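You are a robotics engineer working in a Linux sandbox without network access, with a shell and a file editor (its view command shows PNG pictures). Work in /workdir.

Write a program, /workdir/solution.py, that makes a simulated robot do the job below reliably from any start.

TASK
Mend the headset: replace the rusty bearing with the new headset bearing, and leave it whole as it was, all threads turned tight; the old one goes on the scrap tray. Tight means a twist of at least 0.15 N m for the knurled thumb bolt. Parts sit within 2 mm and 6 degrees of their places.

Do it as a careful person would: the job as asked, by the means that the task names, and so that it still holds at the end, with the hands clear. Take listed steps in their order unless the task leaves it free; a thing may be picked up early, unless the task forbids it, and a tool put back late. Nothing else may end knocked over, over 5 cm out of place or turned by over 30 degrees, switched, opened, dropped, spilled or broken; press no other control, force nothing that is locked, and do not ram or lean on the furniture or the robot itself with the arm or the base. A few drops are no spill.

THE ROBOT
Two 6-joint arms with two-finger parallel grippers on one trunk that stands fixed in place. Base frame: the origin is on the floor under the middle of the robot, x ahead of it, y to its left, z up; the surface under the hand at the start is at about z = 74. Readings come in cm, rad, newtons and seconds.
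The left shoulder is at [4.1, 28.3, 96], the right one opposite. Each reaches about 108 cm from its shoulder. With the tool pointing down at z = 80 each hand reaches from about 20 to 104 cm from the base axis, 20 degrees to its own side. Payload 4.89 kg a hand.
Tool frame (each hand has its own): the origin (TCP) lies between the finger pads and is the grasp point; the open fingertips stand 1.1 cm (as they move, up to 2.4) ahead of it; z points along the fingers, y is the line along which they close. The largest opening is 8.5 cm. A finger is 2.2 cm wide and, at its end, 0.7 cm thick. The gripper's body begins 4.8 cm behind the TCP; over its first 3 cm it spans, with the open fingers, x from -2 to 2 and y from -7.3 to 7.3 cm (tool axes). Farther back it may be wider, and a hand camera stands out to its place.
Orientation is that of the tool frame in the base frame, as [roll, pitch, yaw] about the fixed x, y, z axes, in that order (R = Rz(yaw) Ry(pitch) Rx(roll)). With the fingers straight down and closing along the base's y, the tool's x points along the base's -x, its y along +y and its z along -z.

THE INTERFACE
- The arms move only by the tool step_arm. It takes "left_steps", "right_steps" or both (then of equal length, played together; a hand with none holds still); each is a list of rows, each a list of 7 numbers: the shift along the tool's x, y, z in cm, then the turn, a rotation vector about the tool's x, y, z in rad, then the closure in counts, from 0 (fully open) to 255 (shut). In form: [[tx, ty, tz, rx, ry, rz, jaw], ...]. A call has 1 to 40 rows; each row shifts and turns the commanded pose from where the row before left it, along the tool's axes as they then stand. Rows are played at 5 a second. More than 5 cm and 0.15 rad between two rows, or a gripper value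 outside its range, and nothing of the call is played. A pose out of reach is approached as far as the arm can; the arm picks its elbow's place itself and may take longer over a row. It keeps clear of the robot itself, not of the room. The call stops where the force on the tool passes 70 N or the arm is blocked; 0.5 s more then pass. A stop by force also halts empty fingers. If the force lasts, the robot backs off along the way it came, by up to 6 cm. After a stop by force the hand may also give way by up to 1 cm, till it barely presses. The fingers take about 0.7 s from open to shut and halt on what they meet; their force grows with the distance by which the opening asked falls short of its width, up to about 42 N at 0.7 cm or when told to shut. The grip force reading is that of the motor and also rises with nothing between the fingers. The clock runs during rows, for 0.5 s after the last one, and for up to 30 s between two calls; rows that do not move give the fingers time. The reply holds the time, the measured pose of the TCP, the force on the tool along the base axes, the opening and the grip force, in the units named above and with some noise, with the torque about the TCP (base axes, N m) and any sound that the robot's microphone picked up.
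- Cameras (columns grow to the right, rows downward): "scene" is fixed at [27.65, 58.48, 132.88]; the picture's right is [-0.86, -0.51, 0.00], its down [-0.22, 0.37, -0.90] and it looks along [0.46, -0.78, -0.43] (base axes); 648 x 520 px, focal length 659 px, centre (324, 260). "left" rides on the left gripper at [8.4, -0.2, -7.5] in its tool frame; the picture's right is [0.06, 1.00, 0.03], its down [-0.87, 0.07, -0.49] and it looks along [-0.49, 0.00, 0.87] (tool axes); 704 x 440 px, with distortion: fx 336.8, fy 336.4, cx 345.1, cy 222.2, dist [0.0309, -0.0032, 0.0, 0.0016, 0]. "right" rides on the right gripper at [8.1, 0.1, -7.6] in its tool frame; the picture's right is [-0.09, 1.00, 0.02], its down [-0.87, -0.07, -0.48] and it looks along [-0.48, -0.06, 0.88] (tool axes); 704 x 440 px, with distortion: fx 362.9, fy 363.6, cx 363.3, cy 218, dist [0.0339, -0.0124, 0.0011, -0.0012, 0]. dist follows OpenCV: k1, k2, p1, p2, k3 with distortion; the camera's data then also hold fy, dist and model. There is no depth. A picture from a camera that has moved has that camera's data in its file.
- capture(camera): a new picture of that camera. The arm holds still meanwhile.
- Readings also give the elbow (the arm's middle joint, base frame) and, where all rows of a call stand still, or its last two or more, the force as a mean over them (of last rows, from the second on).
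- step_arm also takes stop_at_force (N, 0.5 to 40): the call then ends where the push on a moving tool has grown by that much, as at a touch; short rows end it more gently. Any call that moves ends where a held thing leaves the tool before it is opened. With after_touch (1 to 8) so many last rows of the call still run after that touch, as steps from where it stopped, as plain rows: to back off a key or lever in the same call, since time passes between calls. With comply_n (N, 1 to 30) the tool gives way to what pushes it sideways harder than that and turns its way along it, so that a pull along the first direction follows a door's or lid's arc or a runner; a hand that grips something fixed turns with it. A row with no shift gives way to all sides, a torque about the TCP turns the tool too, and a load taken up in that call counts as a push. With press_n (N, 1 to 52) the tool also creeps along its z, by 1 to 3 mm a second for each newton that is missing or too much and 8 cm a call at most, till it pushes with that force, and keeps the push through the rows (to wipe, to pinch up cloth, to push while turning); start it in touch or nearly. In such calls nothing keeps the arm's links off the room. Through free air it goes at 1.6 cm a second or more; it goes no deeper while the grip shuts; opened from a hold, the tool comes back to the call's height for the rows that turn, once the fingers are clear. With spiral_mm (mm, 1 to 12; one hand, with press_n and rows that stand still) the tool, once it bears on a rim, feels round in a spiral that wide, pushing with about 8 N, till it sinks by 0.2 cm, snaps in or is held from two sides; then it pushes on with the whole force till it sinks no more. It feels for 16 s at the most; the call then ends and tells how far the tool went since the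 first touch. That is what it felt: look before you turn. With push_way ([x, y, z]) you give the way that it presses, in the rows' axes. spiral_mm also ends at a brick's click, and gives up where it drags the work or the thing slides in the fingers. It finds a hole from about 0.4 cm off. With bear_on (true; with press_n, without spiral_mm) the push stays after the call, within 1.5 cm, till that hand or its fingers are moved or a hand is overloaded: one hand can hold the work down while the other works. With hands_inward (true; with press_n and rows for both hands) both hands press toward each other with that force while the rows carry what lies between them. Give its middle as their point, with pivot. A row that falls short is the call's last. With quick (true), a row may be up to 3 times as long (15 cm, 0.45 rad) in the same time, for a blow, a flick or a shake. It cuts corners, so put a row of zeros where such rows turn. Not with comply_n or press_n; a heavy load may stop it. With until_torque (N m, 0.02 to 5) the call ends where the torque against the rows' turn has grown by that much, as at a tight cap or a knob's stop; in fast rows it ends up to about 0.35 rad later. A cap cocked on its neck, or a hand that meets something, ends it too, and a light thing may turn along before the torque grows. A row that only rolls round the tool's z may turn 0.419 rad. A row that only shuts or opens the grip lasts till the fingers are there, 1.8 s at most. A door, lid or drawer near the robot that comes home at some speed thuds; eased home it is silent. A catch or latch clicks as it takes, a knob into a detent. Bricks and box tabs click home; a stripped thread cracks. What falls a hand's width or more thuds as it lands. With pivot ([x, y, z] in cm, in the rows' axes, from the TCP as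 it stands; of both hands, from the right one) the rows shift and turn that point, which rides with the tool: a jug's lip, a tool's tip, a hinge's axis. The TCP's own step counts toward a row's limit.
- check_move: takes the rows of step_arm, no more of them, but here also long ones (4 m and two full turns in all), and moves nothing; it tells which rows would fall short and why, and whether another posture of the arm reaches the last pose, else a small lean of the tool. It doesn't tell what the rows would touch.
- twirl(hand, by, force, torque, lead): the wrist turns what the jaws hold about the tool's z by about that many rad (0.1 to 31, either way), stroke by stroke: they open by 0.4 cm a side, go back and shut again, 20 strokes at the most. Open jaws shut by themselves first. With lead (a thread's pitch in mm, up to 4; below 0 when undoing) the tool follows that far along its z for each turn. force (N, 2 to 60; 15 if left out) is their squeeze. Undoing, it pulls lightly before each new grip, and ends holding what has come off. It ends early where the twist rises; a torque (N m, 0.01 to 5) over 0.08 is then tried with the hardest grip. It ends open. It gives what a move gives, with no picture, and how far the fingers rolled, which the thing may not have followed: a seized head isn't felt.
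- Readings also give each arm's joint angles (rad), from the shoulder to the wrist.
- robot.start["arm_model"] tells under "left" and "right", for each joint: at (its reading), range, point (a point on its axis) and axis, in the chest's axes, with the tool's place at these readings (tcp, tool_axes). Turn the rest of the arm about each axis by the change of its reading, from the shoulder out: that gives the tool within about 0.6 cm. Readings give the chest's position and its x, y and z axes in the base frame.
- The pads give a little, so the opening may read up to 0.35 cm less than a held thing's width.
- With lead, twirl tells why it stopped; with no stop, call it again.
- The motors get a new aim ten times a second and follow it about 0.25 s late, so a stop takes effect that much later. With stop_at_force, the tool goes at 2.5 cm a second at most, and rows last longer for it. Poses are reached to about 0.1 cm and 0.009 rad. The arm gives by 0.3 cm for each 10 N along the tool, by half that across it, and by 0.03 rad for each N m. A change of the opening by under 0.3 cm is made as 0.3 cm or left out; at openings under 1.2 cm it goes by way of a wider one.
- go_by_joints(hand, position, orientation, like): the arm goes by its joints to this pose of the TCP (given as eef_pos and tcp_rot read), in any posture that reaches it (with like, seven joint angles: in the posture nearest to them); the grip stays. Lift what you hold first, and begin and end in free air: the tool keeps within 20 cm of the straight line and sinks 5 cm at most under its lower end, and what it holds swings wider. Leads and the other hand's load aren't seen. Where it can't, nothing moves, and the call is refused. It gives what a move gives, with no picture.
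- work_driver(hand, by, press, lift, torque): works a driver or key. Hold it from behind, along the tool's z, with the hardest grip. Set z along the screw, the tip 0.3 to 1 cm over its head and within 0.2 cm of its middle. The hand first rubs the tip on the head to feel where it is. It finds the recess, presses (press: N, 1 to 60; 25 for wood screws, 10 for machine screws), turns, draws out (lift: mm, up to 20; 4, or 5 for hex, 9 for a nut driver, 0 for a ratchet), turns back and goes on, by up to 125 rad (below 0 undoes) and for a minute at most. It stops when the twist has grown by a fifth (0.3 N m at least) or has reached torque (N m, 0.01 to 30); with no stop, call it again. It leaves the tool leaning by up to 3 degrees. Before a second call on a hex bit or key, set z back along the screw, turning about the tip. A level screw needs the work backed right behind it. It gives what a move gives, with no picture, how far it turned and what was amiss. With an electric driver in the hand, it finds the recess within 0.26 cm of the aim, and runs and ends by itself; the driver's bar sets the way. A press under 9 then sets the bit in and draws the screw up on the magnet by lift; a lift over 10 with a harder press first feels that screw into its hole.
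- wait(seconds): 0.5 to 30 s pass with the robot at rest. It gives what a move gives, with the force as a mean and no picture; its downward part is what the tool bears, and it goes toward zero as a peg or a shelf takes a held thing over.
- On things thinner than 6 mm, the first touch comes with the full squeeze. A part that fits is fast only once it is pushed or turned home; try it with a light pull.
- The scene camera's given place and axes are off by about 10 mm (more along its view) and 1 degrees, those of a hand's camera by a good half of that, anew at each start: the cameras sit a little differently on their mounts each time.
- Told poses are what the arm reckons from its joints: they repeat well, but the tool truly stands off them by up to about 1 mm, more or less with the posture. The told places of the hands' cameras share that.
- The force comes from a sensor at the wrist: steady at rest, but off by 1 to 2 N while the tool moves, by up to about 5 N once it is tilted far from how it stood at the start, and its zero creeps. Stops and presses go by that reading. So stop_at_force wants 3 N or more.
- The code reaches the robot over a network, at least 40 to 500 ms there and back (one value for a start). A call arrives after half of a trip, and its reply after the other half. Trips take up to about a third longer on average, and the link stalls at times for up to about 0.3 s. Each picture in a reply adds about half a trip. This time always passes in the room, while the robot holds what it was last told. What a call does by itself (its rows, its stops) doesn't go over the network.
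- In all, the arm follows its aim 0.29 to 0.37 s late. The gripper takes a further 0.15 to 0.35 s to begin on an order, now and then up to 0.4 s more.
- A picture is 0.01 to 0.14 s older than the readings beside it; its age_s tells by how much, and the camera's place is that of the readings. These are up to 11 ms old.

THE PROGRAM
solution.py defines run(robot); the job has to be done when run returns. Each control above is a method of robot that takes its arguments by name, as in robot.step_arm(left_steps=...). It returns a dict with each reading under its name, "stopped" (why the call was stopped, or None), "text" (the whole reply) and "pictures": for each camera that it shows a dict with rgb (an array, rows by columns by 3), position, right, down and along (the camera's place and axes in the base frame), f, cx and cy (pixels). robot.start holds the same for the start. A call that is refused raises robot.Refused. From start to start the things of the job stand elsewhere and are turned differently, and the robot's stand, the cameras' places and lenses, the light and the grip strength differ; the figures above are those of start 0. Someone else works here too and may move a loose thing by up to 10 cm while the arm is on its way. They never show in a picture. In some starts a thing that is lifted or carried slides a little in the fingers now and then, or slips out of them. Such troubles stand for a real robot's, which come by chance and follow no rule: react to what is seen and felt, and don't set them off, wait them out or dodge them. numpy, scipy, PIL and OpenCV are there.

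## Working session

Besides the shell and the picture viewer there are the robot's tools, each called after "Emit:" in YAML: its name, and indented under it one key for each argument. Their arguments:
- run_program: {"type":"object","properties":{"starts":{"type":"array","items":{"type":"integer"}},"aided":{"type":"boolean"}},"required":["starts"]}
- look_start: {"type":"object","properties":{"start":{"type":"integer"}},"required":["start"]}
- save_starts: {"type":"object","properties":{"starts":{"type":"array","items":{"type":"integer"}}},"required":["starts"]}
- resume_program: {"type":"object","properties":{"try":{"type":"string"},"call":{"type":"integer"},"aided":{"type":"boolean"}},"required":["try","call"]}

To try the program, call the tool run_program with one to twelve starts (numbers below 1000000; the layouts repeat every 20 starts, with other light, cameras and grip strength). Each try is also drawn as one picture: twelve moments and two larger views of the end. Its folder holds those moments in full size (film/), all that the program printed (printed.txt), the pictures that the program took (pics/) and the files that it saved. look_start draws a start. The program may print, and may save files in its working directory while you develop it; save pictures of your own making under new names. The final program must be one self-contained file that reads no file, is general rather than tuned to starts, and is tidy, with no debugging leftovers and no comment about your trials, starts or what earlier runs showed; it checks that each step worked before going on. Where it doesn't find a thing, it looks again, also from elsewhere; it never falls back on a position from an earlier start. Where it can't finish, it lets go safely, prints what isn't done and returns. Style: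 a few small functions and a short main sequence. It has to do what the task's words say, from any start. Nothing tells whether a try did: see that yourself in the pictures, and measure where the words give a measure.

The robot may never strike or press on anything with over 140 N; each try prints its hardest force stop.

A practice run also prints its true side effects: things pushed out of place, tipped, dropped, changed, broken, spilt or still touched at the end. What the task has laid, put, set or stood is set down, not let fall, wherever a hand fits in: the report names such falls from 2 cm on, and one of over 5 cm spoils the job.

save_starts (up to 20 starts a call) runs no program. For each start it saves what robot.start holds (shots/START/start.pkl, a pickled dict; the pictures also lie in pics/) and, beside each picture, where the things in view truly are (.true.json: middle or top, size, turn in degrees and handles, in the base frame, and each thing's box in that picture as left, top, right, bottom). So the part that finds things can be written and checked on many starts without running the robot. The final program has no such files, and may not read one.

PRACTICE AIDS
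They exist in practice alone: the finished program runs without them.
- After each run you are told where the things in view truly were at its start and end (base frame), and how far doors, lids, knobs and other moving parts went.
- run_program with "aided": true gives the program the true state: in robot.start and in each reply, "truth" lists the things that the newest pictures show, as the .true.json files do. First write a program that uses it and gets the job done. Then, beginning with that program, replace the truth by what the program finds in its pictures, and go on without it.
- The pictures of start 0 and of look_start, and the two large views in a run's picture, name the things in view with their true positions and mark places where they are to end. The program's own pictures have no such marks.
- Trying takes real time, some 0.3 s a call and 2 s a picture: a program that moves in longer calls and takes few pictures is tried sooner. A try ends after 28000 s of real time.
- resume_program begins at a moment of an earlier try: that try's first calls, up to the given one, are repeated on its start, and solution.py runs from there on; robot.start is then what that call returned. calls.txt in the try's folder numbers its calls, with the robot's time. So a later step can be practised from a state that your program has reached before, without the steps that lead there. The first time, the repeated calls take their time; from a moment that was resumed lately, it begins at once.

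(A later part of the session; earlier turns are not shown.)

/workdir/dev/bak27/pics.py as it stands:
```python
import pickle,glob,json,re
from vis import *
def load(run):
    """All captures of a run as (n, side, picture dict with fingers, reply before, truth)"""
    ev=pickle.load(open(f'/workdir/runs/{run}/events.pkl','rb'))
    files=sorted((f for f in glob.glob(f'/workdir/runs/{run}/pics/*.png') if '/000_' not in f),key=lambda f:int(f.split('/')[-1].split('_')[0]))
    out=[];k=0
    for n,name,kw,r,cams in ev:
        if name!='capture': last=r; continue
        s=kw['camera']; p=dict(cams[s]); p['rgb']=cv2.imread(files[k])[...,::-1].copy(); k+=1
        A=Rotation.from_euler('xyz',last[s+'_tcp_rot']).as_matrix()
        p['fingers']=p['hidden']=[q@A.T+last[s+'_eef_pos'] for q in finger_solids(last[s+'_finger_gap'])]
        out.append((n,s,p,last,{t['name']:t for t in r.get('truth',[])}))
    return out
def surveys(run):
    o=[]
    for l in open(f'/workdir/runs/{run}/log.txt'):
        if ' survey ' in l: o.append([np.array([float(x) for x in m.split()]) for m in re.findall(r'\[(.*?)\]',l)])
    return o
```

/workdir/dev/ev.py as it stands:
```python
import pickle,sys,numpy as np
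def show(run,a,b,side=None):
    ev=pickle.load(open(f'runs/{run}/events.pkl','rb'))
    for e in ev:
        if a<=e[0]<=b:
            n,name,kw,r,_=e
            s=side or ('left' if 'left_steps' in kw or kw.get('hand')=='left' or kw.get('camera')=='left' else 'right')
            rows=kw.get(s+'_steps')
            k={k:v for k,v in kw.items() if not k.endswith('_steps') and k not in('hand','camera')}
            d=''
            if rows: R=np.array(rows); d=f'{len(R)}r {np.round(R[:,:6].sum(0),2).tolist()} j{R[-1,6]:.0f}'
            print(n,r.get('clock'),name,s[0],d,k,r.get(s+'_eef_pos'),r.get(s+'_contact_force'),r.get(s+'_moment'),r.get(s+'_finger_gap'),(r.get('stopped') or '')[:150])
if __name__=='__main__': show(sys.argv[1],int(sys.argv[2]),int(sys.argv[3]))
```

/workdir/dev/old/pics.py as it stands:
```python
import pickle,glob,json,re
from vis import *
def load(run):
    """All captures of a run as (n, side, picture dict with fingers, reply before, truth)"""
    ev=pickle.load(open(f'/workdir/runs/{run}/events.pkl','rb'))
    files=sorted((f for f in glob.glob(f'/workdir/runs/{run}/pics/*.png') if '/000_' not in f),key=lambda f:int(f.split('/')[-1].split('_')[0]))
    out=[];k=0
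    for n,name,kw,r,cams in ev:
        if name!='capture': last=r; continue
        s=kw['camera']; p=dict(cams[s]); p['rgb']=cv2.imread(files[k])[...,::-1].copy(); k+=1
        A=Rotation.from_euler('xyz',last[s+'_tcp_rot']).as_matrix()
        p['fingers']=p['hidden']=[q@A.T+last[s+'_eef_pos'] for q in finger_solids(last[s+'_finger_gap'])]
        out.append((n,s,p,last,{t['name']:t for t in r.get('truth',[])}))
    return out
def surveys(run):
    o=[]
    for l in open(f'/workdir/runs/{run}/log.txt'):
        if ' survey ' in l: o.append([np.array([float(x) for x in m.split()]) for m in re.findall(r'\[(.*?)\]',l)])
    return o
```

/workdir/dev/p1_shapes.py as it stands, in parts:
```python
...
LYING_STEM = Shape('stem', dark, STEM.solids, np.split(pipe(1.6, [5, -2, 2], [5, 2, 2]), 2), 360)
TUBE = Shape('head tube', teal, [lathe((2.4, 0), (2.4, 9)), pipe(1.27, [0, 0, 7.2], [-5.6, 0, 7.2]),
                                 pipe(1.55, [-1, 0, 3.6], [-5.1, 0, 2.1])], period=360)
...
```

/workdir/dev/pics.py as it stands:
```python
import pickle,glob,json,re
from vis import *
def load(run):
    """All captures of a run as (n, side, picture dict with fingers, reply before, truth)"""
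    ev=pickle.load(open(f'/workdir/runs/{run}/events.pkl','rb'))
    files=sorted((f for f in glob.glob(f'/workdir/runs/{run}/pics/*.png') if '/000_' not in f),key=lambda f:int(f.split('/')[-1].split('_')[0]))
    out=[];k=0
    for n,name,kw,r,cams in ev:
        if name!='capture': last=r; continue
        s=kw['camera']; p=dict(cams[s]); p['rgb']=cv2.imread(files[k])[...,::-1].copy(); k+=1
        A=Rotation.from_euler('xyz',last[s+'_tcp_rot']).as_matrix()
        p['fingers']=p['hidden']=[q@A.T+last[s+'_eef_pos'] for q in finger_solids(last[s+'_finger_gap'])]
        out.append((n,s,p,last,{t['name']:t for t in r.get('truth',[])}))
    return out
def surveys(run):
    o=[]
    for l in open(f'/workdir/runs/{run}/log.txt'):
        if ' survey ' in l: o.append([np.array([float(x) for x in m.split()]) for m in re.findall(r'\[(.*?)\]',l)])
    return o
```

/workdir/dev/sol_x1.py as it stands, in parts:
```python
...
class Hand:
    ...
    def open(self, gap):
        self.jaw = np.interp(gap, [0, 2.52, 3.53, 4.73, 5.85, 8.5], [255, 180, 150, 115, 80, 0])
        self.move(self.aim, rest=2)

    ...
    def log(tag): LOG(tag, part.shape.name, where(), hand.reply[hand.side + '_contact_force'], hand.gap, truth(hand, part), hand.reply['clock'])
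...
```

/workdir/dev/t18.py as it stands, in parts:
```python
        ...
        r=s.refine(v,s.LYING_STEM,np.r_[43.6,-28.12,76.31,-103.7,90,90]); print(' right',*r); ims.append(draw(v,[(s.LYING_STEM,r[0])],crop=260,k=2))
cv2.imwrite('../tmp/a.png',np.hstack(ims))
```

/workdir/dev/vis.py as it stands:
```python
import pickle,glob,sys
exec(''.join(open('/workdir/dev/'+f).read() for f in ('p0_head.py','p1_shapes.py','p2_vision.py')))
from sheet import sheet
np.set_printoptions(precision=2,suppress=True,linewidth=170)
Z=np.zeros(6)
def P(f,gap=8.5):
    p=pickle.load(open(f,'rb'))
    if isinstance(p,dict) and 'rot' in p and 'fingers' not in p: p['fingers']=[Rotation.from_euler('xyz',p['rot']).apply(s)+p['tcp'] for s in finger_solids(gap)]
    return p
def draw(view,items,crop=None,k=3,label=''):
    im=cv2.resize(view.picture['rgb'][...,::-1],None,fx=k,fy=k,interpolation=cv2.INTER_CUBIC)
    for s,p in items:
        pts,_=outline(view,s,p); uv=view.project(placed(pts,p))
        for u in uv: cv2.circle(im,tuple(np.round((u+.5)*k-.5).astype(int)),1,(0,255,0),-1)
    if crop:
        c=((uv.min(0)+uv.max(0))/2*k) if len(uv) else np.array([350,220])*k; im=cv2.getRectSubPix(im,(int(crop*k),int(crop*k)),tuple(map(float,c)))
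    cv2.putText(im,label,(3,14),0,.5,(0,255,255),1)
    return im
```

```bash
cd /workdir; python3 - <<'E'
import pickle
ev=pickle.load(open('runs/028_start164/events.pkl','rb'))
for e in ev:
    s=e[3].get('stopped')
    if s and 'as much as was asked' not in s: print(e[0],s[:300])
E
for s in 160 162 164 165 174 176 179 190; do echo == $s; sed -n '/LAID head/,$p' runs/028_start$s/log.txt | grep -v NEED | sed 's/  */ /g; s/head tube//' | cut -c1-230 | head -14; done
```

```text
115 stopped in row 6 (right hand): the held thing left the tool; the commanded pose is now the measured one
137 stopped in row 7 (right hand): the held thing left the tool; the commanded pose is now the measured one
299 stopped in row 6 (right hand): the force on the tool passed its limit at 118 N (the readings are from after the stop); the commanded pose is now the measured one
== 160
358 LAID  T[56.7,-26.7,77.5] y-171 t90
362 see 2.50  [ 50.65 -20.42 75.21 60.08 0. ] [ 54.11 -25.7 75.21 -261.3 0.31] [ 54.35 -22.53 77.61 -81.34 90. 100. 0.43] [ 54.43 -22.52 77.61 -81.08 90. -100. 0.79] T[56.7,-26.7,77.5] y-171 t90
370 grip  [-156. -51.] [ 0.01 -0. -0.04]
371 hold  [6.18 0.02 8.76] 4.79
372 TROUBLE the  is not held straight T[56.8,-26.7,78.2] y-173 t80
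378 down  0 [ 0.03 -0.07 0.1 ] T[54.1,-24.2,80.6] y-99 t33
385 see 2.50  [ 54.44 -26.05 75.21 -78.53 0.26] [ 53.8 -24.08 75.21 -176.72 0.2 ] [ 51.68 -31.78 76.41 -80.92 90. 100. 0. ] [ 54.07 -25.34 77.61 35.27 90. -100. 0.4 ] T[55.6,-22.8,79.8] y-42 t0
388 see 24  [ 56.92 -24.03 75.21 -42.08 0.87] [ 56.92 -24.03 75.21 -42.08 0.87] [ 57.6 -19.94 77.61 -109.66 90. 100. 0.35] [ 52.73 -29.49 77.61 57.76 90. -100. 0.42] T[55.6,-22.8,79.8] y-42 t0
392 see 2.50  [ 56.83 -24.03 75.21 -42.43 0.92] T[55.6,-22.8,79.8] y-42 t0
400 grip  [62. -0.] [0.07 0.03 0.03]
401 hold  [ 0.02 0.07 10.27] 4.79
408 down  0 [ 0. -0.01 0.01] T[52.0,-24.2,79.9] y-104 t0
413 OUTCOME laid  OK [ 51.58 -25.8 75.21 -104.92] T[52.0,-24.3,79.8] y-104 t0
417 see 2.50  [ 51.54 -25.95 75.21 -104.42 0.92] T[52.0,-24.3,79.8] y-104 t0
== 162
309 LAID  T[48.5,-28.3,77.1] y-25 t90
313 see 2.50  [ 56.17 -24.05 74.99 -180.93 0. ] [ 51.27 -27.9 74.99 69.61 0.25] [ 51.96 -24.9 77.39 -114.32 90. 100. 0.85] [ 52. -24.91 77.39 -114.59 90. -100. 0.45] T[48.5,-28.3,77.1] y-25 t90
325 grip  [-23. 15.] [ 0.07 -0.03 -0.05]
326 hold  [-8.59 0.1 4.2 ] 4.79
327 TROUBLE there is no room for the hand at the  T[48.6,-28.3,78.6] y-23 t90
327 TROUBLE there is no room for the hand at the  T[48.6,-28.3,78.6] y-23 t90
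327 TROUBLE there is no room for the hand at the  T[48.6,-28.3,78.6] y-23 t90
327 TROUBLE there is no room for the hand at the  T[48.6,-28.3,78.6] y-23 t90
330 OUTCOME laid  FAILED there is no room for the hand at the head tube [ 52.41 -27.42 74.99 -90.93] T[63.3,-11.8,101.2] y19 t70
== 164
304 LAID  T[44.4,-26.2,78.1] y-160 t90
308 see 2.50  [ 45.97 -17.93 75.71 -126.96 0. ] [ 44.82 -23.47 75.71 24.53 0.22] [ 41.44 -22.68 78.11 -70.91 90. 100. 0.4 ] [ 41.47 -22.66 78.11 -70.2 90. -100. 0.52] T[44.4,-26.2,78.1] y-160 t90
311 see 24  [ 50.04 -9.71 75.71 -36.67 0.28] [ 45.17 -15.1 76.99 -197.43 0.23] [ 54.62 -17.3 79.39 -198.86 90. 100. 0.42] [ 52.46 -18.64 78.11 -288.75 90. -100. 0.46] T[44.4,-26.2,78.1] y-160 t90
313 see 24  [ 52.19 -8.72 75.71 -171.86 0.28] [ 44.52 -8.97 76.99 -146.73 0.21] [ 49.53 -6.28 79.39 -18.59 90. 100. 0.43] [ 53.72 -15.21 79.39 -288.62 90. -100. 0.67] T[44.4,-26.2,78.1] y-160 t90
317 see 2.50  [ 52.72 -15.43 75.71 -273.26 0.23] [ 52.96 -17.02 76.99 -281.99 0.22] [ 55.06 -10.82 79.39 -108.57 90. 100. 0.38] [ 53.6 -16.41 76.91 -288.61 90. -100. 0. ] T[44.4,-26.2,78.1] y-160 t90
320 see 24  [ 43.84 -24.3 75.71 -189.24 0.37] [ 43.84 -24.3 75.71 -189.24 0.37] [ 54.14 -9.98 79.39 -108.77 90. 100. 0.47] [ 51.95 -18.43 78.11 -288.72 90. -100. 0.46] T[44.4,-26.2,78.1] y-160 t90
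322 see 24  [ 43.84 -29.26 75.71 -58.3 0.51] [ 43.84 -29.26 75.71 -58.3 0.51] [ 44.31 -30.71 76.91 -250.15 90. 100. 0.54] [ 41.36 -22.54 78.11 -70.04 90. -100. 0.68] T[44.4,-26.2,78.1] y-160 t90
326 see 2.50  [ 38.58 -20.84 75.71 41.33 0. ] [ 41.11 -27.9 75.71 -199.47 0.12] [ 41.37 -22.67 78.11 -70.43 90. 100. 0.37] [ 41.4 -22.65 78.11 -69.51 90. -100. 0.49] T[44.4,-26.2,78.1] y-160 t90
331 see 2.50  [ 43.57 -28.08 75.71 -56.15 0.29] [ 42.13 -25.81 75.71 -256.66 0.28] [ 44.41 -30.35 76.91 -250.16 90. 100. 0.44] [ 44.41 -30.34 76.91 -250.29 90. -100. 0.27] T[44.4,-26.2,78.1] y-160 t90
336 see 2.50  [ 43.49 -28.22 75.71 -57.27 0.36] [ 46.25 -27.88 75.71 26.79 0.25] [ 44.57 -30.77 76.91 -250.07 90. 100. 0.48] [ 41.46 -28.7 76.91 20.28 90. -100. 0. ] T[44.4,-26.2,78.1] y-160 t90
341 see 2.50  [ 43.59 -28.04 75.71 -55.74 0.41] [ 42.65 -26.27 75.71 -259.54 0.31] [ 44.38 -30.31 76.91 -250.18 90. 100. 0.41] [ 44.39 -30.31 76.91 -250.16 90. -100. 0.26] T[44.4,-26.2,78.1] y-160 t90
344 see 24  [ 45.87 -9.13 75.71 -102.48 0.46] [ 45.68 -9.38 76.99 -104.13 0.38] [ 45.57 -4.34 78.11 -18.95 90. 100. 0.63] [ 54. -7.52 79.39 -198.81 90. -100. 0.61] T[44.4,-26.2,78.1] y-160 t90
348 see 2.50  [ 47.22 -6.51 75.71 -198.55 0.25] [ 47.01 -7.07 76.99 -198.46 0.31] [ 43.82 -4.32 78.11 -18.5 90. 100. 0.28] [ 45.86 -0.23 78.11 -286.37 90. -100. 0.02] T[44.4,-26.2,78.1] y-160 t90
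353 see 2.50  [ 54.68 -7.23 75.71 -184.04 0.22] [ 52.09 -6.34 76.99 -187.52 0.3 ] [ 56.59 -9.42 79.39 -108.79 90. 100. 0.23] [ 48.11 -12.24 79.39 -18.63 90. -100. 0.35] T[44.4,-26.2,78.1] y-160 t90
== 165
327 LAID  T[49.5,-19.7,77.9] y-180 t90
331 see 2.50  [ 47.14 -21.68 75.77 -213.72 0.3 ] [ 47.73 -19.59 75.77 86.83 0.44] [ 47.94 -24.17 78.17 91.65 90. 100. 0.97] [ 47.86 -24.14 78.17 91.06 90. -100. 0.4 ] T[49.5,-19.7,77.9] y-180 t90
332 TROUBLE there is no room for the hand at the  T[49.5,-19.7,77.9] y-180 t90
337 see 2.50  [ 47.26 -21.84 75.77 -213.12 0.33] [ 47.72 -19.68 75.77 90.78 0.46] [ 47.94 -24.2 78.17 91.39 90. 100. 0.97] [ 47.84 -24.19 78.17 90.8 90. -100. 0.41] T[49.5,-19.7,77.9] y-180 t90
338 TROUBLE there is no room for the hand at the  T[49.5,-19.7,77.9] y-180 t90
343 see 2.50  [ 47.26 -21.81 75.77 -213.38 0.34] [ 47.76 -19.67 75.77 90.33 0.43] [ 47.93 -24.18 78.17 91.44 90. 100. 0.97] [ 47.85 -24.16 78.17 90.76 90. -100. 0.4 ] T[49.5,-19.7,77.9] y-180 t90
344 TROUBLE there is no room for the hand at the  T[49.5,-19.7,77.9] y-180 t90
349 see 2.50  [ 47.29 -21.83 75.77 -213.13 0.34] [ 47.79 -19.69 75.77 90.36 0.45] [ 47.96 -24.19 78.17 91.42 90. 100. 0.97] [ 47.88 -24.18 78.17 90.75 90. -100. 0.4 ] T[49.5,-19.7,77.9] y-180 t90
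350 TROUBLE there is no room for the hand at the  T[49.5,-19.7,77.9] y-180 t90
353 OUTCOME laid  FAILED there is no room for the hand at the head tube [ 43.56 -25.82 75.77 -78.48] T[49.5,-19.7,77.9] y-180 t90
== 174
347 LAID  T[43.7,-34.5,76.8] y-116 t90
351 see 2.50  [ 45.06 -36.5 74.57 9.66 0.18] [ 41.49 -32.13 74.57 63.67 0.29] [ 47.04 -37.87 76.97 -205.47 90. 100. 0.9 ] [ 47.27 -37.22 76.97 -196.97 90. -100. 0.22] T[43.7,-34.5,76.8] y-116 t90
352 TROUBLE there is no room for the hand at the  T[43.7,-34.5,76.8] y-116 t90
357 see 2.50  [ 44.9 -37.45 74.57 -2.27 0.19] [ 41.65 -32.19 74.57 63.48 0.24] [ 47.09 -37.88 76.97 -205.16 90. 100. 0.91] [ 47.46 -36.83 76.97 -191.53 90. -100. 0.21] T[43.7,-34.5,76.8] y-116 t90
358 TROUBLE there is no room for the hand at the  T[43.7,-34.5,76.8] y-116 t90
363 see 2.50  [ 45.39 -38.33 74.57 -10.85 0.18] [ 41.61 -32.18 74.57 63.59 0.27] [ 47.08 -37.89 76.97 -205.23 90. 100. 0.92] [ 47.52 -36.25 76.97 -184.85 90. -100. 0.18] T[43.7,-34.5,76.8] y-116 t90
364 TROUBLE there is no room for the hand at the  T[43.7,-34.5,76.8] y-116 t90
369 see 2.50  [ 44.88 -37.44 74.57 -2.67 0.15] [ 41.59 -32.16 74.57 61.83 0.23] [ 47.07 -37.89 76.97 -205.21 90. 100. 0.91] [ 47.51 -36.29 76.97 -185.15 90. -100. 0.18] T[43.7,-34.5,76.8] y-116 t90
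370 TROUBLE there is no room for the hand at the  T[43.7,-34.5,76.8] y-116 t90
373 OUTCOME laid  FAILED there is no room for the hand at the head tube [ 40.86 -39.85 74.57 -103.98] T[43.7,-34.5,76.8] y-116 t90
== 176
341 LAID  T[42.3,-18.2,76.7] y-89 t90
345 see 2.50  [ 49.59 -24.18 74.53 -202.46 0. ] [ 41.68 -19.36 74.53 35.65 0.12] [ 46.87 -19.78 76.93 -178.22 90. 100. 0.94] [ 46.85 -19.8 76.93 -178.51 90. -100. 0.36] T[42.3,-18.2,76.7] y-89 t90
356 grip  [-256. -19.] [0.04 0.04 0.06]
357 hold  [8.67 0.19 4.44] 4.80
364 TROUBLE the  slipped out of the hand T[42.9,-18.1,76.7] y-87 t90
369 see 2.50  [ 45.29 -20.97 74.53 4.76 0.18] [ 45.29 -20.97 74.53 4.76 0.18] [ 47.48 -19.52 76.93 -177.13 90. 100. 0.88] [ 47.46 -19.53 76.93 -177.32 90. -100. 0.33] T[42.9,-18.1,76.7] y-87 t90
380 grip  [-255. -19.] [-0.07 -0.01 0.28]
381 hold  [8.5 0.03 4.69] 4.80
389 TROUBLE the  slipped out of the hand T[69.2,37.7,75.6] y-170 t90
394 see 2.50  [50.65 11.76 74.53 27.54 0.01] [ 58.85 5.01 73.33 -267.46 0. ] [ 48.86 9.95 75.73 -91.44 90. 100. 0. ] [ 50.98 6.17 75.73 -90.46 90. -100. 0. ] T[69.2,37.7,75.6] y-170 t90
397 see 24  [70.04 35.63 74.53 23.4 0.47] [70.45 36.98 73.33 20.6 0.46] [ 68.36 32.86 75.73 -262.26 90. 100. 0.64] [ 66.2 37.45 75.73 27.74 90. -100. 0.66] T[69.2,37.7,75.6] y-170 t90
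447 see 2.50  [ 66.5 36.01 74.53 -257.32 0.1 ] [ 66.05 32.92 73.33 -123.44 0.07] [ 68.4 32.47 75.73 -260.25 90. 100. 0.57] [ 66.79 41.94 75.73 -80.42 90. -100. 0.77] T[69.2,37.7,75.6] y-170 t90
453 grip  [-158. -51.] [0.31 0.09 5.93]
453 TROUBLE the fingers do not get round the  T[69.2,37.7,75.6] y-170 t90
== 179
440 LAID  T[39.2,-31.0,79.9] y-129 t55
444 see 2.50  [ 40.07 -34.89 75.93 -86.41 0.33] [ 40.07 -34.89 75.93 -86.41 0.33] [ 39.86 -34.44 78.33 -237.64 90. 100. 0.38] [ 35.49 -36.43 78.33 33.2 90. -100. 0.24] T[39.2,-31.0,79.9] y-129 t55
447 see 24  [ 38.71 -31.37 75.93 -246.64 0.47] [ 38.71 -31.37 75.93 -246.64 0.47] [ 41.44 -35.05 78.33 -218.02 90. 100. 0.46] [ 34.06 -26.72 78.33 -54.86 90. -100. 0.47] T[39.2,-31.0,79.9] y-129 t55
449 see 24  [ 39.9 -30.65 75.93 -268.38 0.36] [ 51.48 -19.09 77.21 -175.95 0.42] [ 41.15 -35.44 78.33 -214.61 90. 100. 0.55] [ 33.54 -30.33 78.33 -33.09 90. -100. 0.43] T[39.2,-31.0,79.9] y-129 t55
453 see 2.50  [ 40.85 -36.1 75.93 -46.55 0.23] [ 40.85 -36.1 75.93 -46.55 0.23] [ 40.5 -35. 78.33 -229.03 90. 100. 0.41] [ 35.44 -36.64 78.33 35.76 90. -100. 0.23] T[39.2,-31.0,79.9] y-129 t55
456 see 24  [ 39.4 -34.17 75.93 -42.3 0.46] [ 39.4 -34.17 75.93 -42.3 0.46] [ 40.05 -34.86 78.33 -234.9 90. 100. 0.55] [ 34.69 -26.1 78.33 -62.01 90. -100. 0.47] T[39.2,-31.0,79.9] y-129 t55
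460 see 2.50  [ 40.66 -35.98 75.93 -48.12 0.21] [ 40.66 -35.98 75.93 -48.12 0.21] [ 39.96 -34.59 78.33 -236.75 90. 100. 0.39] [ 35.74 -36.66 78.33 36.58 90. -100. 0.24] T[39.2,-31.0,79.9] y-129 t55
463 see 24  [ 39.98 -31.15 75.93 88.97 0.47] [ 39.98 -31.15 75.93 88.97 0.47] [ 40.24 -34.89 78.33 -232.42 90. 100. 0.6 ] [ 33.4 -28.85 78.33 -41.07 90. -100. 0.47] T[39.2,-31.0,79.9] y-129 t55
467 see 2.50  [ 40.52 -35.68 75.93 -47.2 0.28] [ 40.52 -35.68 75.93 -47.2 0.28] [ 39.97 -34.64 78.33 -236.29 90. 100. 0.36] [ 37.23 -30.75 78.33 -55.45 90. -100. 0.24] T[39.2,-31.0,79.9] y-129 t55
470 see 24  [ 37.7 -28.05 75.93 47.67 0.63] [ 37.7 -28.05 75.93 47.67 0.63] [ 46.57 -25.02 79.61 -266.75 90. 100. 0.41] [ 47.68 -26.05 79.61 3.47 90. -100. 0.5 ] T[39.2,-31.0,79.9] y-129 t55
474 see 2.50  [ 38.56 -27.09 75.93 53.76 0.21] [ 37.73 -31.6 75.93 -243.32 0.31] [ 39.6 -34.21 78.33 -240.31 90. 100. 0.34] [ 35.05 -25.17 78.33 -67.21 90. -100. 0.36] T[39.2,-31.0,79.9] y-129 t55
479 see 2.50  [ 37.55 -26.26 75.93 68.79 0.25] [ 37.63 -31.54 75.93 -243.18 0.33] [ 39.63 -34.22 78.33 -240.09 90. 100. 0.34] [ 35.03 -25.18 78.33 -66.88 90. -100. 0.36] T[39.2,-31.0,79.9] y-129 t55
479 TROUBLE the  was not found T[39.2,-31.0,79.9] y-129 t55
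482 OUTCOME laid  FAILED the head tube was not found [ 34.49 -39.18 75.93 -86.59] T[39.2,-31.0,79.9] y-129 t55
== 190
353 LAID  T[55.6,-23.0,77.5] y-84 t90
357 see 2.50  [ 57.86 -23.9 75.36 35.5 0.21] [ 55.17 -26.62 75.36 -171.4 0.33] [ 60.24 -24.08 77.76 -173.2 90. 100. 0.85] [ 60.27 -24.08 77.76 -172.27 90. -100. 0.31] T[55.6,-23.0,77.5] y-84 t90
364 TROUBLE the  is out of reach T[55.6,-23.0,77.5] y-84 t90
379 see 2.50  [ 60.27 -24.09 75.36 -28.78 0.19] [ 54.83 -24.31 75.36 -65.54 0.17] [ 60.16 -24.15 77.76 -174.34 90. 100. 0.81] [ 61.34 -31.21 77.76 0.69 90. -100. 0.2 ] T[55.6,-23.0,77.5] y-84 t90
386 TROUBLE the  is out of reach T[55.6,-23.0,77.5] y-84 t90
401 see 2.50  [ 60.25 -24.14 75.36 -29.23 0.2 ] [ 54.78 -24.35 75.36 -66.02 0.13] [ 60.16 -24.15 77.76 -174.33 90. 100. 0.82] [ 60.26 -31.23 77.76 0.64 90. -100. 0.21] T[55.6,-23.0,77.5] y-84 t90
408 TROUBLE the  is out of reach T[55.6,-23.0,77.5] y-84 t90
423 see 2.50  [ 60.21 -24.16 75.36 -29.11 0.14] [ 54.85 -24.36 75.36 -65.14 0.17] [ 60.16 -24.12 77.76 -174.25 90. 100. 0.82] [ 55.47 -24.57 77.76 5.74 90. -100. 0.21] T[55.6,-23.0,77.5] y-84 t90
430 TROUBLE the  is out of reach T[55.6,-23.0,77.5] y-84 t90
433 OUTCOME laid  FAILED the head tube is out of reach [ 56.51 -30.53 75.36 -74.07] T[55.6,-23.0,77.5] y-84 t90
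```

```bash
cd /workdir; python3 dev/ev.py 028_start164 296 300 | cut -c1-200; for s in 164 190; do echo == $s; sed -n '/DROP stem/,/OUTCOME/p' runs/028_start$s/log.txt | grep -v NEED | sed 's/  */ /g; s/stem//; s/T\[.*//' | cut -c1-200 | head -16; done; cd dev; cat > t19.py <<'E'
from pics import *
ims=[]
for run,ns in (('028_start191',(5,)),('028_start164',(184,191)),('028_start190',(205,212)),('028_start178',(62,))):
    ps=load(run)
    for k in ns:
        n,s,p,last,_=min(ps,key=lambda x:abs(x[0]-k)); im=p['rgb'][...,::-1].copy(); cv2.putText(im,f'{run} {n}',(3,14),0,.5,(0,255,255),1); ims.append(im)
cv2.imwrite('../tmp/a.png',np.vstack([np.hstack(ims[i:i+2]) for i in range(0,len(ims),2)]))
E
python3 t19.py
```

```text
296 None check_move r 2r [-12.26, 12.27, -3.24, 0.69, 0.73, 1.51] j255 {} None None None None 
297 1012.7 step_arm r 11r [0.1, 0.02, -17.08, 0.0, 0.0, 0.0] j255 {} [37.07, -25.09, 104.41] [-1.0, 0.2, -2.8] [-0.09, -0.14, -0.01] 4.8 
298 1016.3 step_arm r 14r [-8.83, 4.87, -4.78, 0.69, 0.73, 1.51] j255 {} [42.98, -14.08, 104.47] [-0.5, 3.1, -4.3] [-0.35, 0.07, 0.16] 4.8 
299 1018.2 step_arm r 6r [0.05, 13.46, 10.56, 0.0, -0.0, -0.0] j255 {} [43.39, -13.58, 90.18] [0.2, 3.0, -4.4] [-0.42, 0.09, 0.08] 4.8 stopped in row 6 (right hand): the force on the tool passed its l
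300 1019.7 step_arm r 3r [0.0, 0.0, 0.0, 0.0, 0.0, 0.0] j82 {} [43.4, -13.68, 90.23] [0.7, 3.8, -0.6] [-0.47, -0.01, 0.13] 5.83 
== 164
180 DROP  28.85 
184 see 2.50  [ 44.56 -9.37 75.71 -290.15 0.35] [ 49.45 -8.78 76.99 -205.86 0.37] [ 43.45 -10.98 77.71 -0.31 90. 90. 0.38] 
187 see 24  [ 44.95 -6.64 75.71 -93.31 0.5 ] [ 44.95 -6.64 75.71 -93.31 0.5 ] [ 42.64 -11.69 77.71 -2.17 90. 90. 0.58] 
191 see 2.50  [ 44.58 -9.87 75.71 -285.13 0.33] [ 43.74 -11.42 76.99 -287.15 0.34] [ 42.74 -10.13 77.71 -8.79 90. 90. 0.41] 
194 see 24  [ 44.8 -5.85 75.71 -104.77 0.5 ] [ 44.8 -5.85 75.71 -104.77 0.5 ] [ 49.01 -10.31 78.99 -292.96 90. 90. 0.49] 
196 see 24  [ 45.3 -6.45 75.71 -92.63 0.61] [ 49.71 -11.34 76.99 -177.47 0.44] [ 43.06 -11.67 77.71 -1.76 90. 90. 0.57] 
200 see 2.50  [ 45.11 -6.81 75.71 -102.25 0.25] [ 43.98 -11.31 76.99 -274.86 0.34] [ 42.98 -11.43 77.71 -2.37 90. 90. 0.38] 
205 see 2.50  [ 44.51 -9.84 75.71 -285.51 0.31] [ 43.99 -10.75 76.99 -286.78 0.28] [ 43.22 -11.14 77.71 -0.23 90. 90. 0.41] 
208 see 24  [ 44.9 -6.04 75.71 -92.85 0.73] [ 44.9 -6.04 75.71 -92.85 0.73] [ 49.89 -8.6 78.99 -272.58 90. 90. 0.69] 
212 see 2.50  [ 45.25 -7.31 75.71 -89.63 0.41] [ 48.12 -10.24 76.99 -226.63 0.31] [ 46.03 -5.12 78.99 -132.37 90. 90. 0.32] 
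217 see 2.50  [ 44.76 -5.85 75.71 -24.84 0.26] [ 48.13 -10.27 76.99 -227.15 0.28] [ 46.16 -5.22 78.99 -136.28 90. 90. 0.33] 
220 see 24  [25.3 0.94 75.71 1.88 0.46] [24.76 1.5 74.51 -0.93 0.48] [ 29.91 -0.68 76.51 -253.52 90. 90. 0.47] 
220 TROUBLE the  was not found 
222 OUTCOME dropped  FAILED the stem was not found [ 37.43 -8.95 75.71 -108.67] 
== 190
201 DROP  26.90 
205 see 2.50  [ 63.64 -12.16 75.36 93.48 0.19] [63.24 -8.01 76.64 65.48 0.31] [61.31 -7.1 77.36 0.91 90. 90. 0.3 ] 
208 see 24  [ 64.78 -2.17 75.36 -105.74 0.55] [ 64.78 -2.17 75.36 -105.74 0.55] [ 61.46 -6.3 77.36 -16.51 90. 90. 0.56] 
212 see 2.50  [ 64.75 -2.77 75.36 -115.51 0.36] [ 64.75 -2.77 75.36 -115.51 0.36] [ 66.56 -3.1 77.36 -202.95 90. 90. 0.46] 
217 see 2.50  [ 64.72 -2.8 75.36 -115.49 0.36] [63.36 -7.45 76.64 66.67 0.38] [ 66.52 -3.15 77.36 -202.96 90. 90. 0.44] 
222 see 2.50  [63.5 -6.54 75.36 68.92 0.3 ] [ 64.82 -2.08 75.36 -98.19 0.46] [67.04 -8.61 78.64 53.75 90. 90. 0.32] 
225 see 24  [ 64.63 -2.3 75.36 -109.64 0.76] [ 64.63 -2.3 75.36 -109.64 0.76] [ 66.6 -3.08 77.36 -201.83 90. 90. 0.74] 
229 see 2.50  [ 64.72 -2.81 75.36 -115.77 0.37] [ 64.72 -2.81 75.36 -115.77 0.37] [ 66.51 -3.16 77.36 -203.15 90. 90. 0.5 ] 
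234 see 2.50  [ 64.7 -2.78 75.36 -115.08 0.31] [63.44 -7.44 76.64 67.36 0.32] [ 66.57 -3.12 77.36 -203.16 90. 90. 0.45] 
239 see 2.50  [ 64.86 -2.23 75.36 -38.49 0.26] [60.27 -2.28 75.36 3.01 0.33] [67.86 -7.73 78.64 46.69 90. 90. 0.29] 
242 see 24  [ 64.77 -2.19 75.36 -102.35 0.51] [ 64.77 -2.19 75.36 -102.35 0.51] [ 61.75 -6.58 77.36 -12.23 90. 90. 0.54] 
246 see 2.50  [ 64.81 -2.85 75.36 -116.35 0.32] [63.36 -7.44 76.64 66.39 0.35] [ 66.57 -3.17 77.36 -203.32 90. 90. 0.47] 
251 see 2.50  [ 64.76 -2.8 75.36 -115.83 0.35] [63.42 -7.42 76.64 66.88 0.38] [ 66.53 -3.13 77.36 -202.97 90. 90. 0.49] 
256 see 2.50  [63.45 -6.68 75.36 68.11 0.34] [ 64.84 -2.12 75.36 -96.82 0.39] [65.99 -8.95 78.64 41.14 90. 90. 0.33] 
259 see 24  [ 64.77 -2.13 75.36 -106.44 0.62] [ 64.77 -2.13 75.36 -106.44 0.62] [ 61.44 -6.45 77.36 -16.34 90. 90. 0.62] 
263 see 2.50  [ 64.76 -2.84 75.36 -115.96 0.31] [63.38 -7.47 76.64 66.87 0.39] [ 66.52 -3.22 77.36 -203.11 90. 90. 0.47] 
```

View /workdir/tmp/a.png

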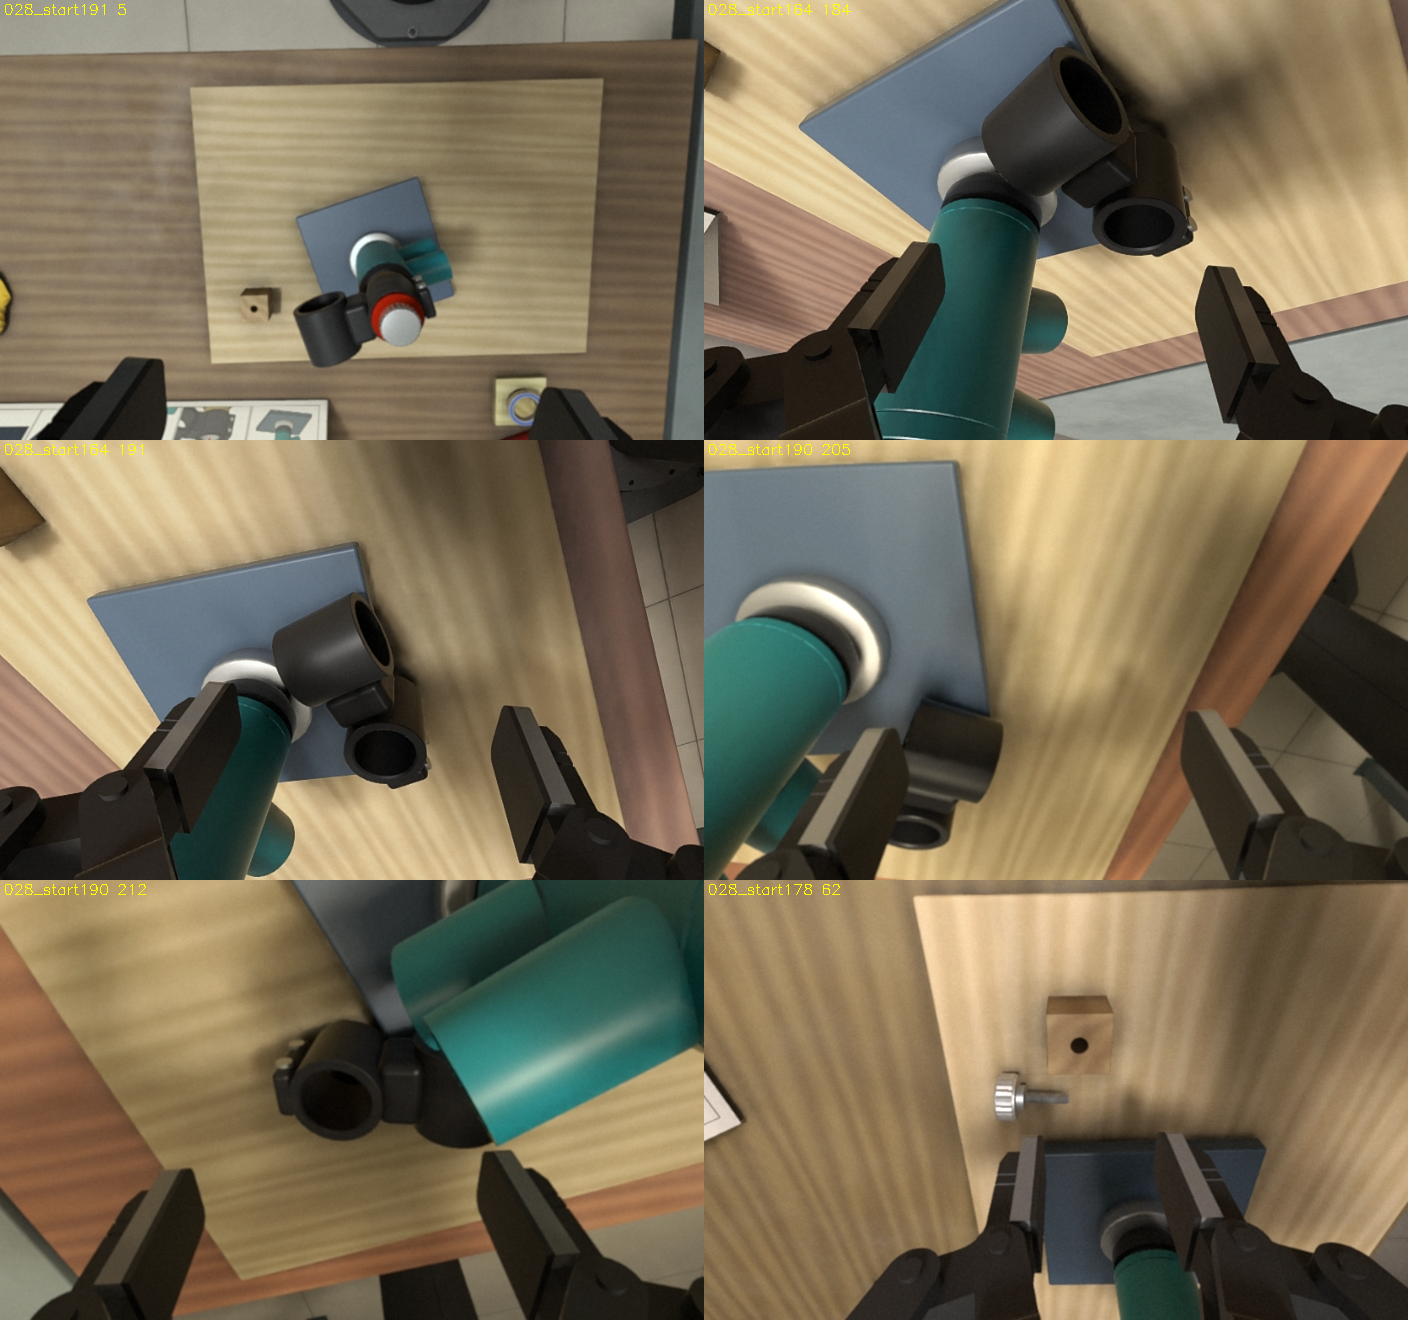

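```bash
cd /workdir; python3 dev/ev.py 028_start190 360 365 | cut -c1-220; python3 dev/ev.py 028_start191 31 37 | cut -c1-220;  python3 - <<'E'
import pickle,glob,re,numpy as np
ev=pickle.load(open('runs/028_start190/events.pkl','rb'))
for e in ev:
    if 362<=e[0]<=364: print(e[0],e[3].get('right_joint angles'),e[3].get('right_tcp_rot'),e[3]['text'][-200:].split('\n')[-1])
ev=pickle.load(open('runs/028_start178/events.pkl','rb'))
for e in ev:
    if e[0] in(87,89,93): print(e[0],e[3].get('right_joint angles'),e[3].get('right_tcp_rot'),e[3]['text'][-200:].split('\n')[-1])
v=lambda l:[np.array([float(x) for x in m.split()]) for m in re.findall(r'(?<!T)\[(.*?)\]',l)]
R=[]
for f in sorted(glob.glob('runs/0[12]*/log.txt')):
    L=open(f).read().split('\n'); b=[l for l in L if re.match(r'\d+ board',l)]; s=[l for l in L if ' survey ' in l]
    if b and s:
        B,S=v(b[-1])[0],v(s[0])[1]; a=np.radians(B[3]); d=S[:2]-B[:2]
        R.append([B[3],S[3],S[3]-B[3],d@[np.cos(a),np.sin(a)],d@[-np.sin(a),np.cos(a)],float(b[-1].split()[-1]),len(b)])
R=np.array(R); R=R[R[:,0]>-150]; print(len(R),R.min(0).round(2),R.max(0).round(2))
E
```

```text
360 None check_move r 2r [-10.48, 11.09, 10.81, 0.31, 0.22, -1.38] j69 {} None None None None 
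361 None check_move r 2r [-10.45, -0.24, 9.03, -0.13, 0.58, -1.45] j69 {} None None None None 
362 1448.8 step_arm r 7r [-0.02, 0.03, -9.91, 0.0, 0.0, 0.0] j69 {} [60.51, -25.98, 100.92] [-0.6, 0.8, -1.0] [-0.13, -0.14, 0.02] 6.24 
363 1452.4 step_arm r 13r [0.0, 0.0, 0.0, -0.0, 0.0, 1.8] j69 {} [60.53, -25.98, 100.91] [-0.8, 0.7, -0.8] [-0.11, -0.14, 0.02] 6.24 
364 1457.8 step_arm r 23r [2.3, -5.63, -2.83, -0.51, -0.63, 2.89] j69 {} [51.19, -24.85, 100.87] [-0.7, -0.4, -0.2] [0.04, -0.2, 0.15] 6.24 
365 None check_move r 2r [8.38, 1.28, 13.67, 0.14, -0.59, 1.56] j69 {} None None None None 
31 None check_move r 2r [11.46, 4.02, 19.88, 0.0, -0.0, 0.01] j82 {} None None None None 
32 73.2 step_arm r 5r [11.45, 3.95, 3.48, 0.0, -0.0, 0.0] j82 {} [71.05, -18.61, 99.97] [0.3, 0.3, -0.3] [-0.05, 0.05, 0.0] 5.78 
33 80.3 step_arm r 6r [0.04, 0.02, 15.92, 0.0, -0.0, 0.0] j82 {'stop_at_force': 8} [71.1, -18.68, 85.34] [0.2, -1.1, 0.4] [0.12, 0.05, 0.01] 5.78 stopped in row 5 (right hand): the force on the tool changed by as much as
34 None check_move r 2r [0.41, 0.56, 1.8, 0.0, 0.0, -0.0] j82 {} None None None None 
35 83.5 step_arm r 10r [-0.0, 0.01, -14.6, 0.0, 0.0, 0.0] j82 {} [71.11, -18.69, 100.02] [0.1, 0.0, -0.4] [0.0, 0.02, -0.01] 5.78 
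36 84.8 step_arm r 2r [0.39, 0.53, 0.04, 0.0, -0.0, -0.0] j82 {} [70.81, -19.27, 99.97] [0.6, 0.2, 0.1] [-0.04, 0.1, 0.0] 5.78 
37 92.2 step_arm r 6r [-0.02, 0.02, 15.91, 0.0, -0.0, -0.0] j82 {'stop_at_force': 8} [70.82, -19.27, 84.68] [0.4, -0.4, -0.3] [0.03, 0.06, -0.01] 5.78 stopped in row 6 (right hand): the force on the tool changed by as mu
362 [0.047, 0.194, 0.0, 1.703, 1.892, 1.569, -1.801] [3.138, 0.003, -1.293] chest axes: [[1.0, 0.0, 0.0001], [0.0, 1.0, 0.0], [-0.0001, 0.0, 1.0]]
363 [0.047, 0.194, 0.0, 1.705, 1.895, 1.571, -0.002] [-3.141, -0.002, -3.093] chest axes: [[1.0, 0.0, 0.0], [0.0, 1.0, 0.0], [0.0, 0.0, 1.0]]
364 [0.305, -0.038, 0.0, 2.14, 2.407, 2.026, 3.061] [2.665, -0.269, 0.38] chest axes: [[1.0, 0.0, 0.0], [0.0, 1.0, 0.0], [0.0, 0.0, 1.0]]
87 [0.099, 1.199, 0.0, 0.644, 0.969, 1.363, 0.162] [3.131, -0.892, 2.988] chest axes: [[1.0, 0.0, 0.0], [0.0, 1.0, 0.0], [0.0, 0.0, 1.0]]
89 [0.099, 1.223, 0.0, 0.019, 0.372, 1.361, 0.162] [3.129, -0.89, 2.986] chest axes: [[1.0, 0.0, -0.0001], [0.0, 1.0, 0.0], [0.0001, 0.0, 1.0]]
93 [0.099, 1.211, 0.0, 0.021, 0.367, 1.361, 0.164] [3.128, -0.883, 2.988] chest axes: [[1.0, 0.0, 0.0], [0.0, 1.0, 0.0], [0.0, 0.0, 1.0]]
87 [ -99.83 -108.69  -19.42   -2.78    0.86    0.59    1.  ] [-74.36 -63.89  17.18   2.71   4.8    1.     1.  ]
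```

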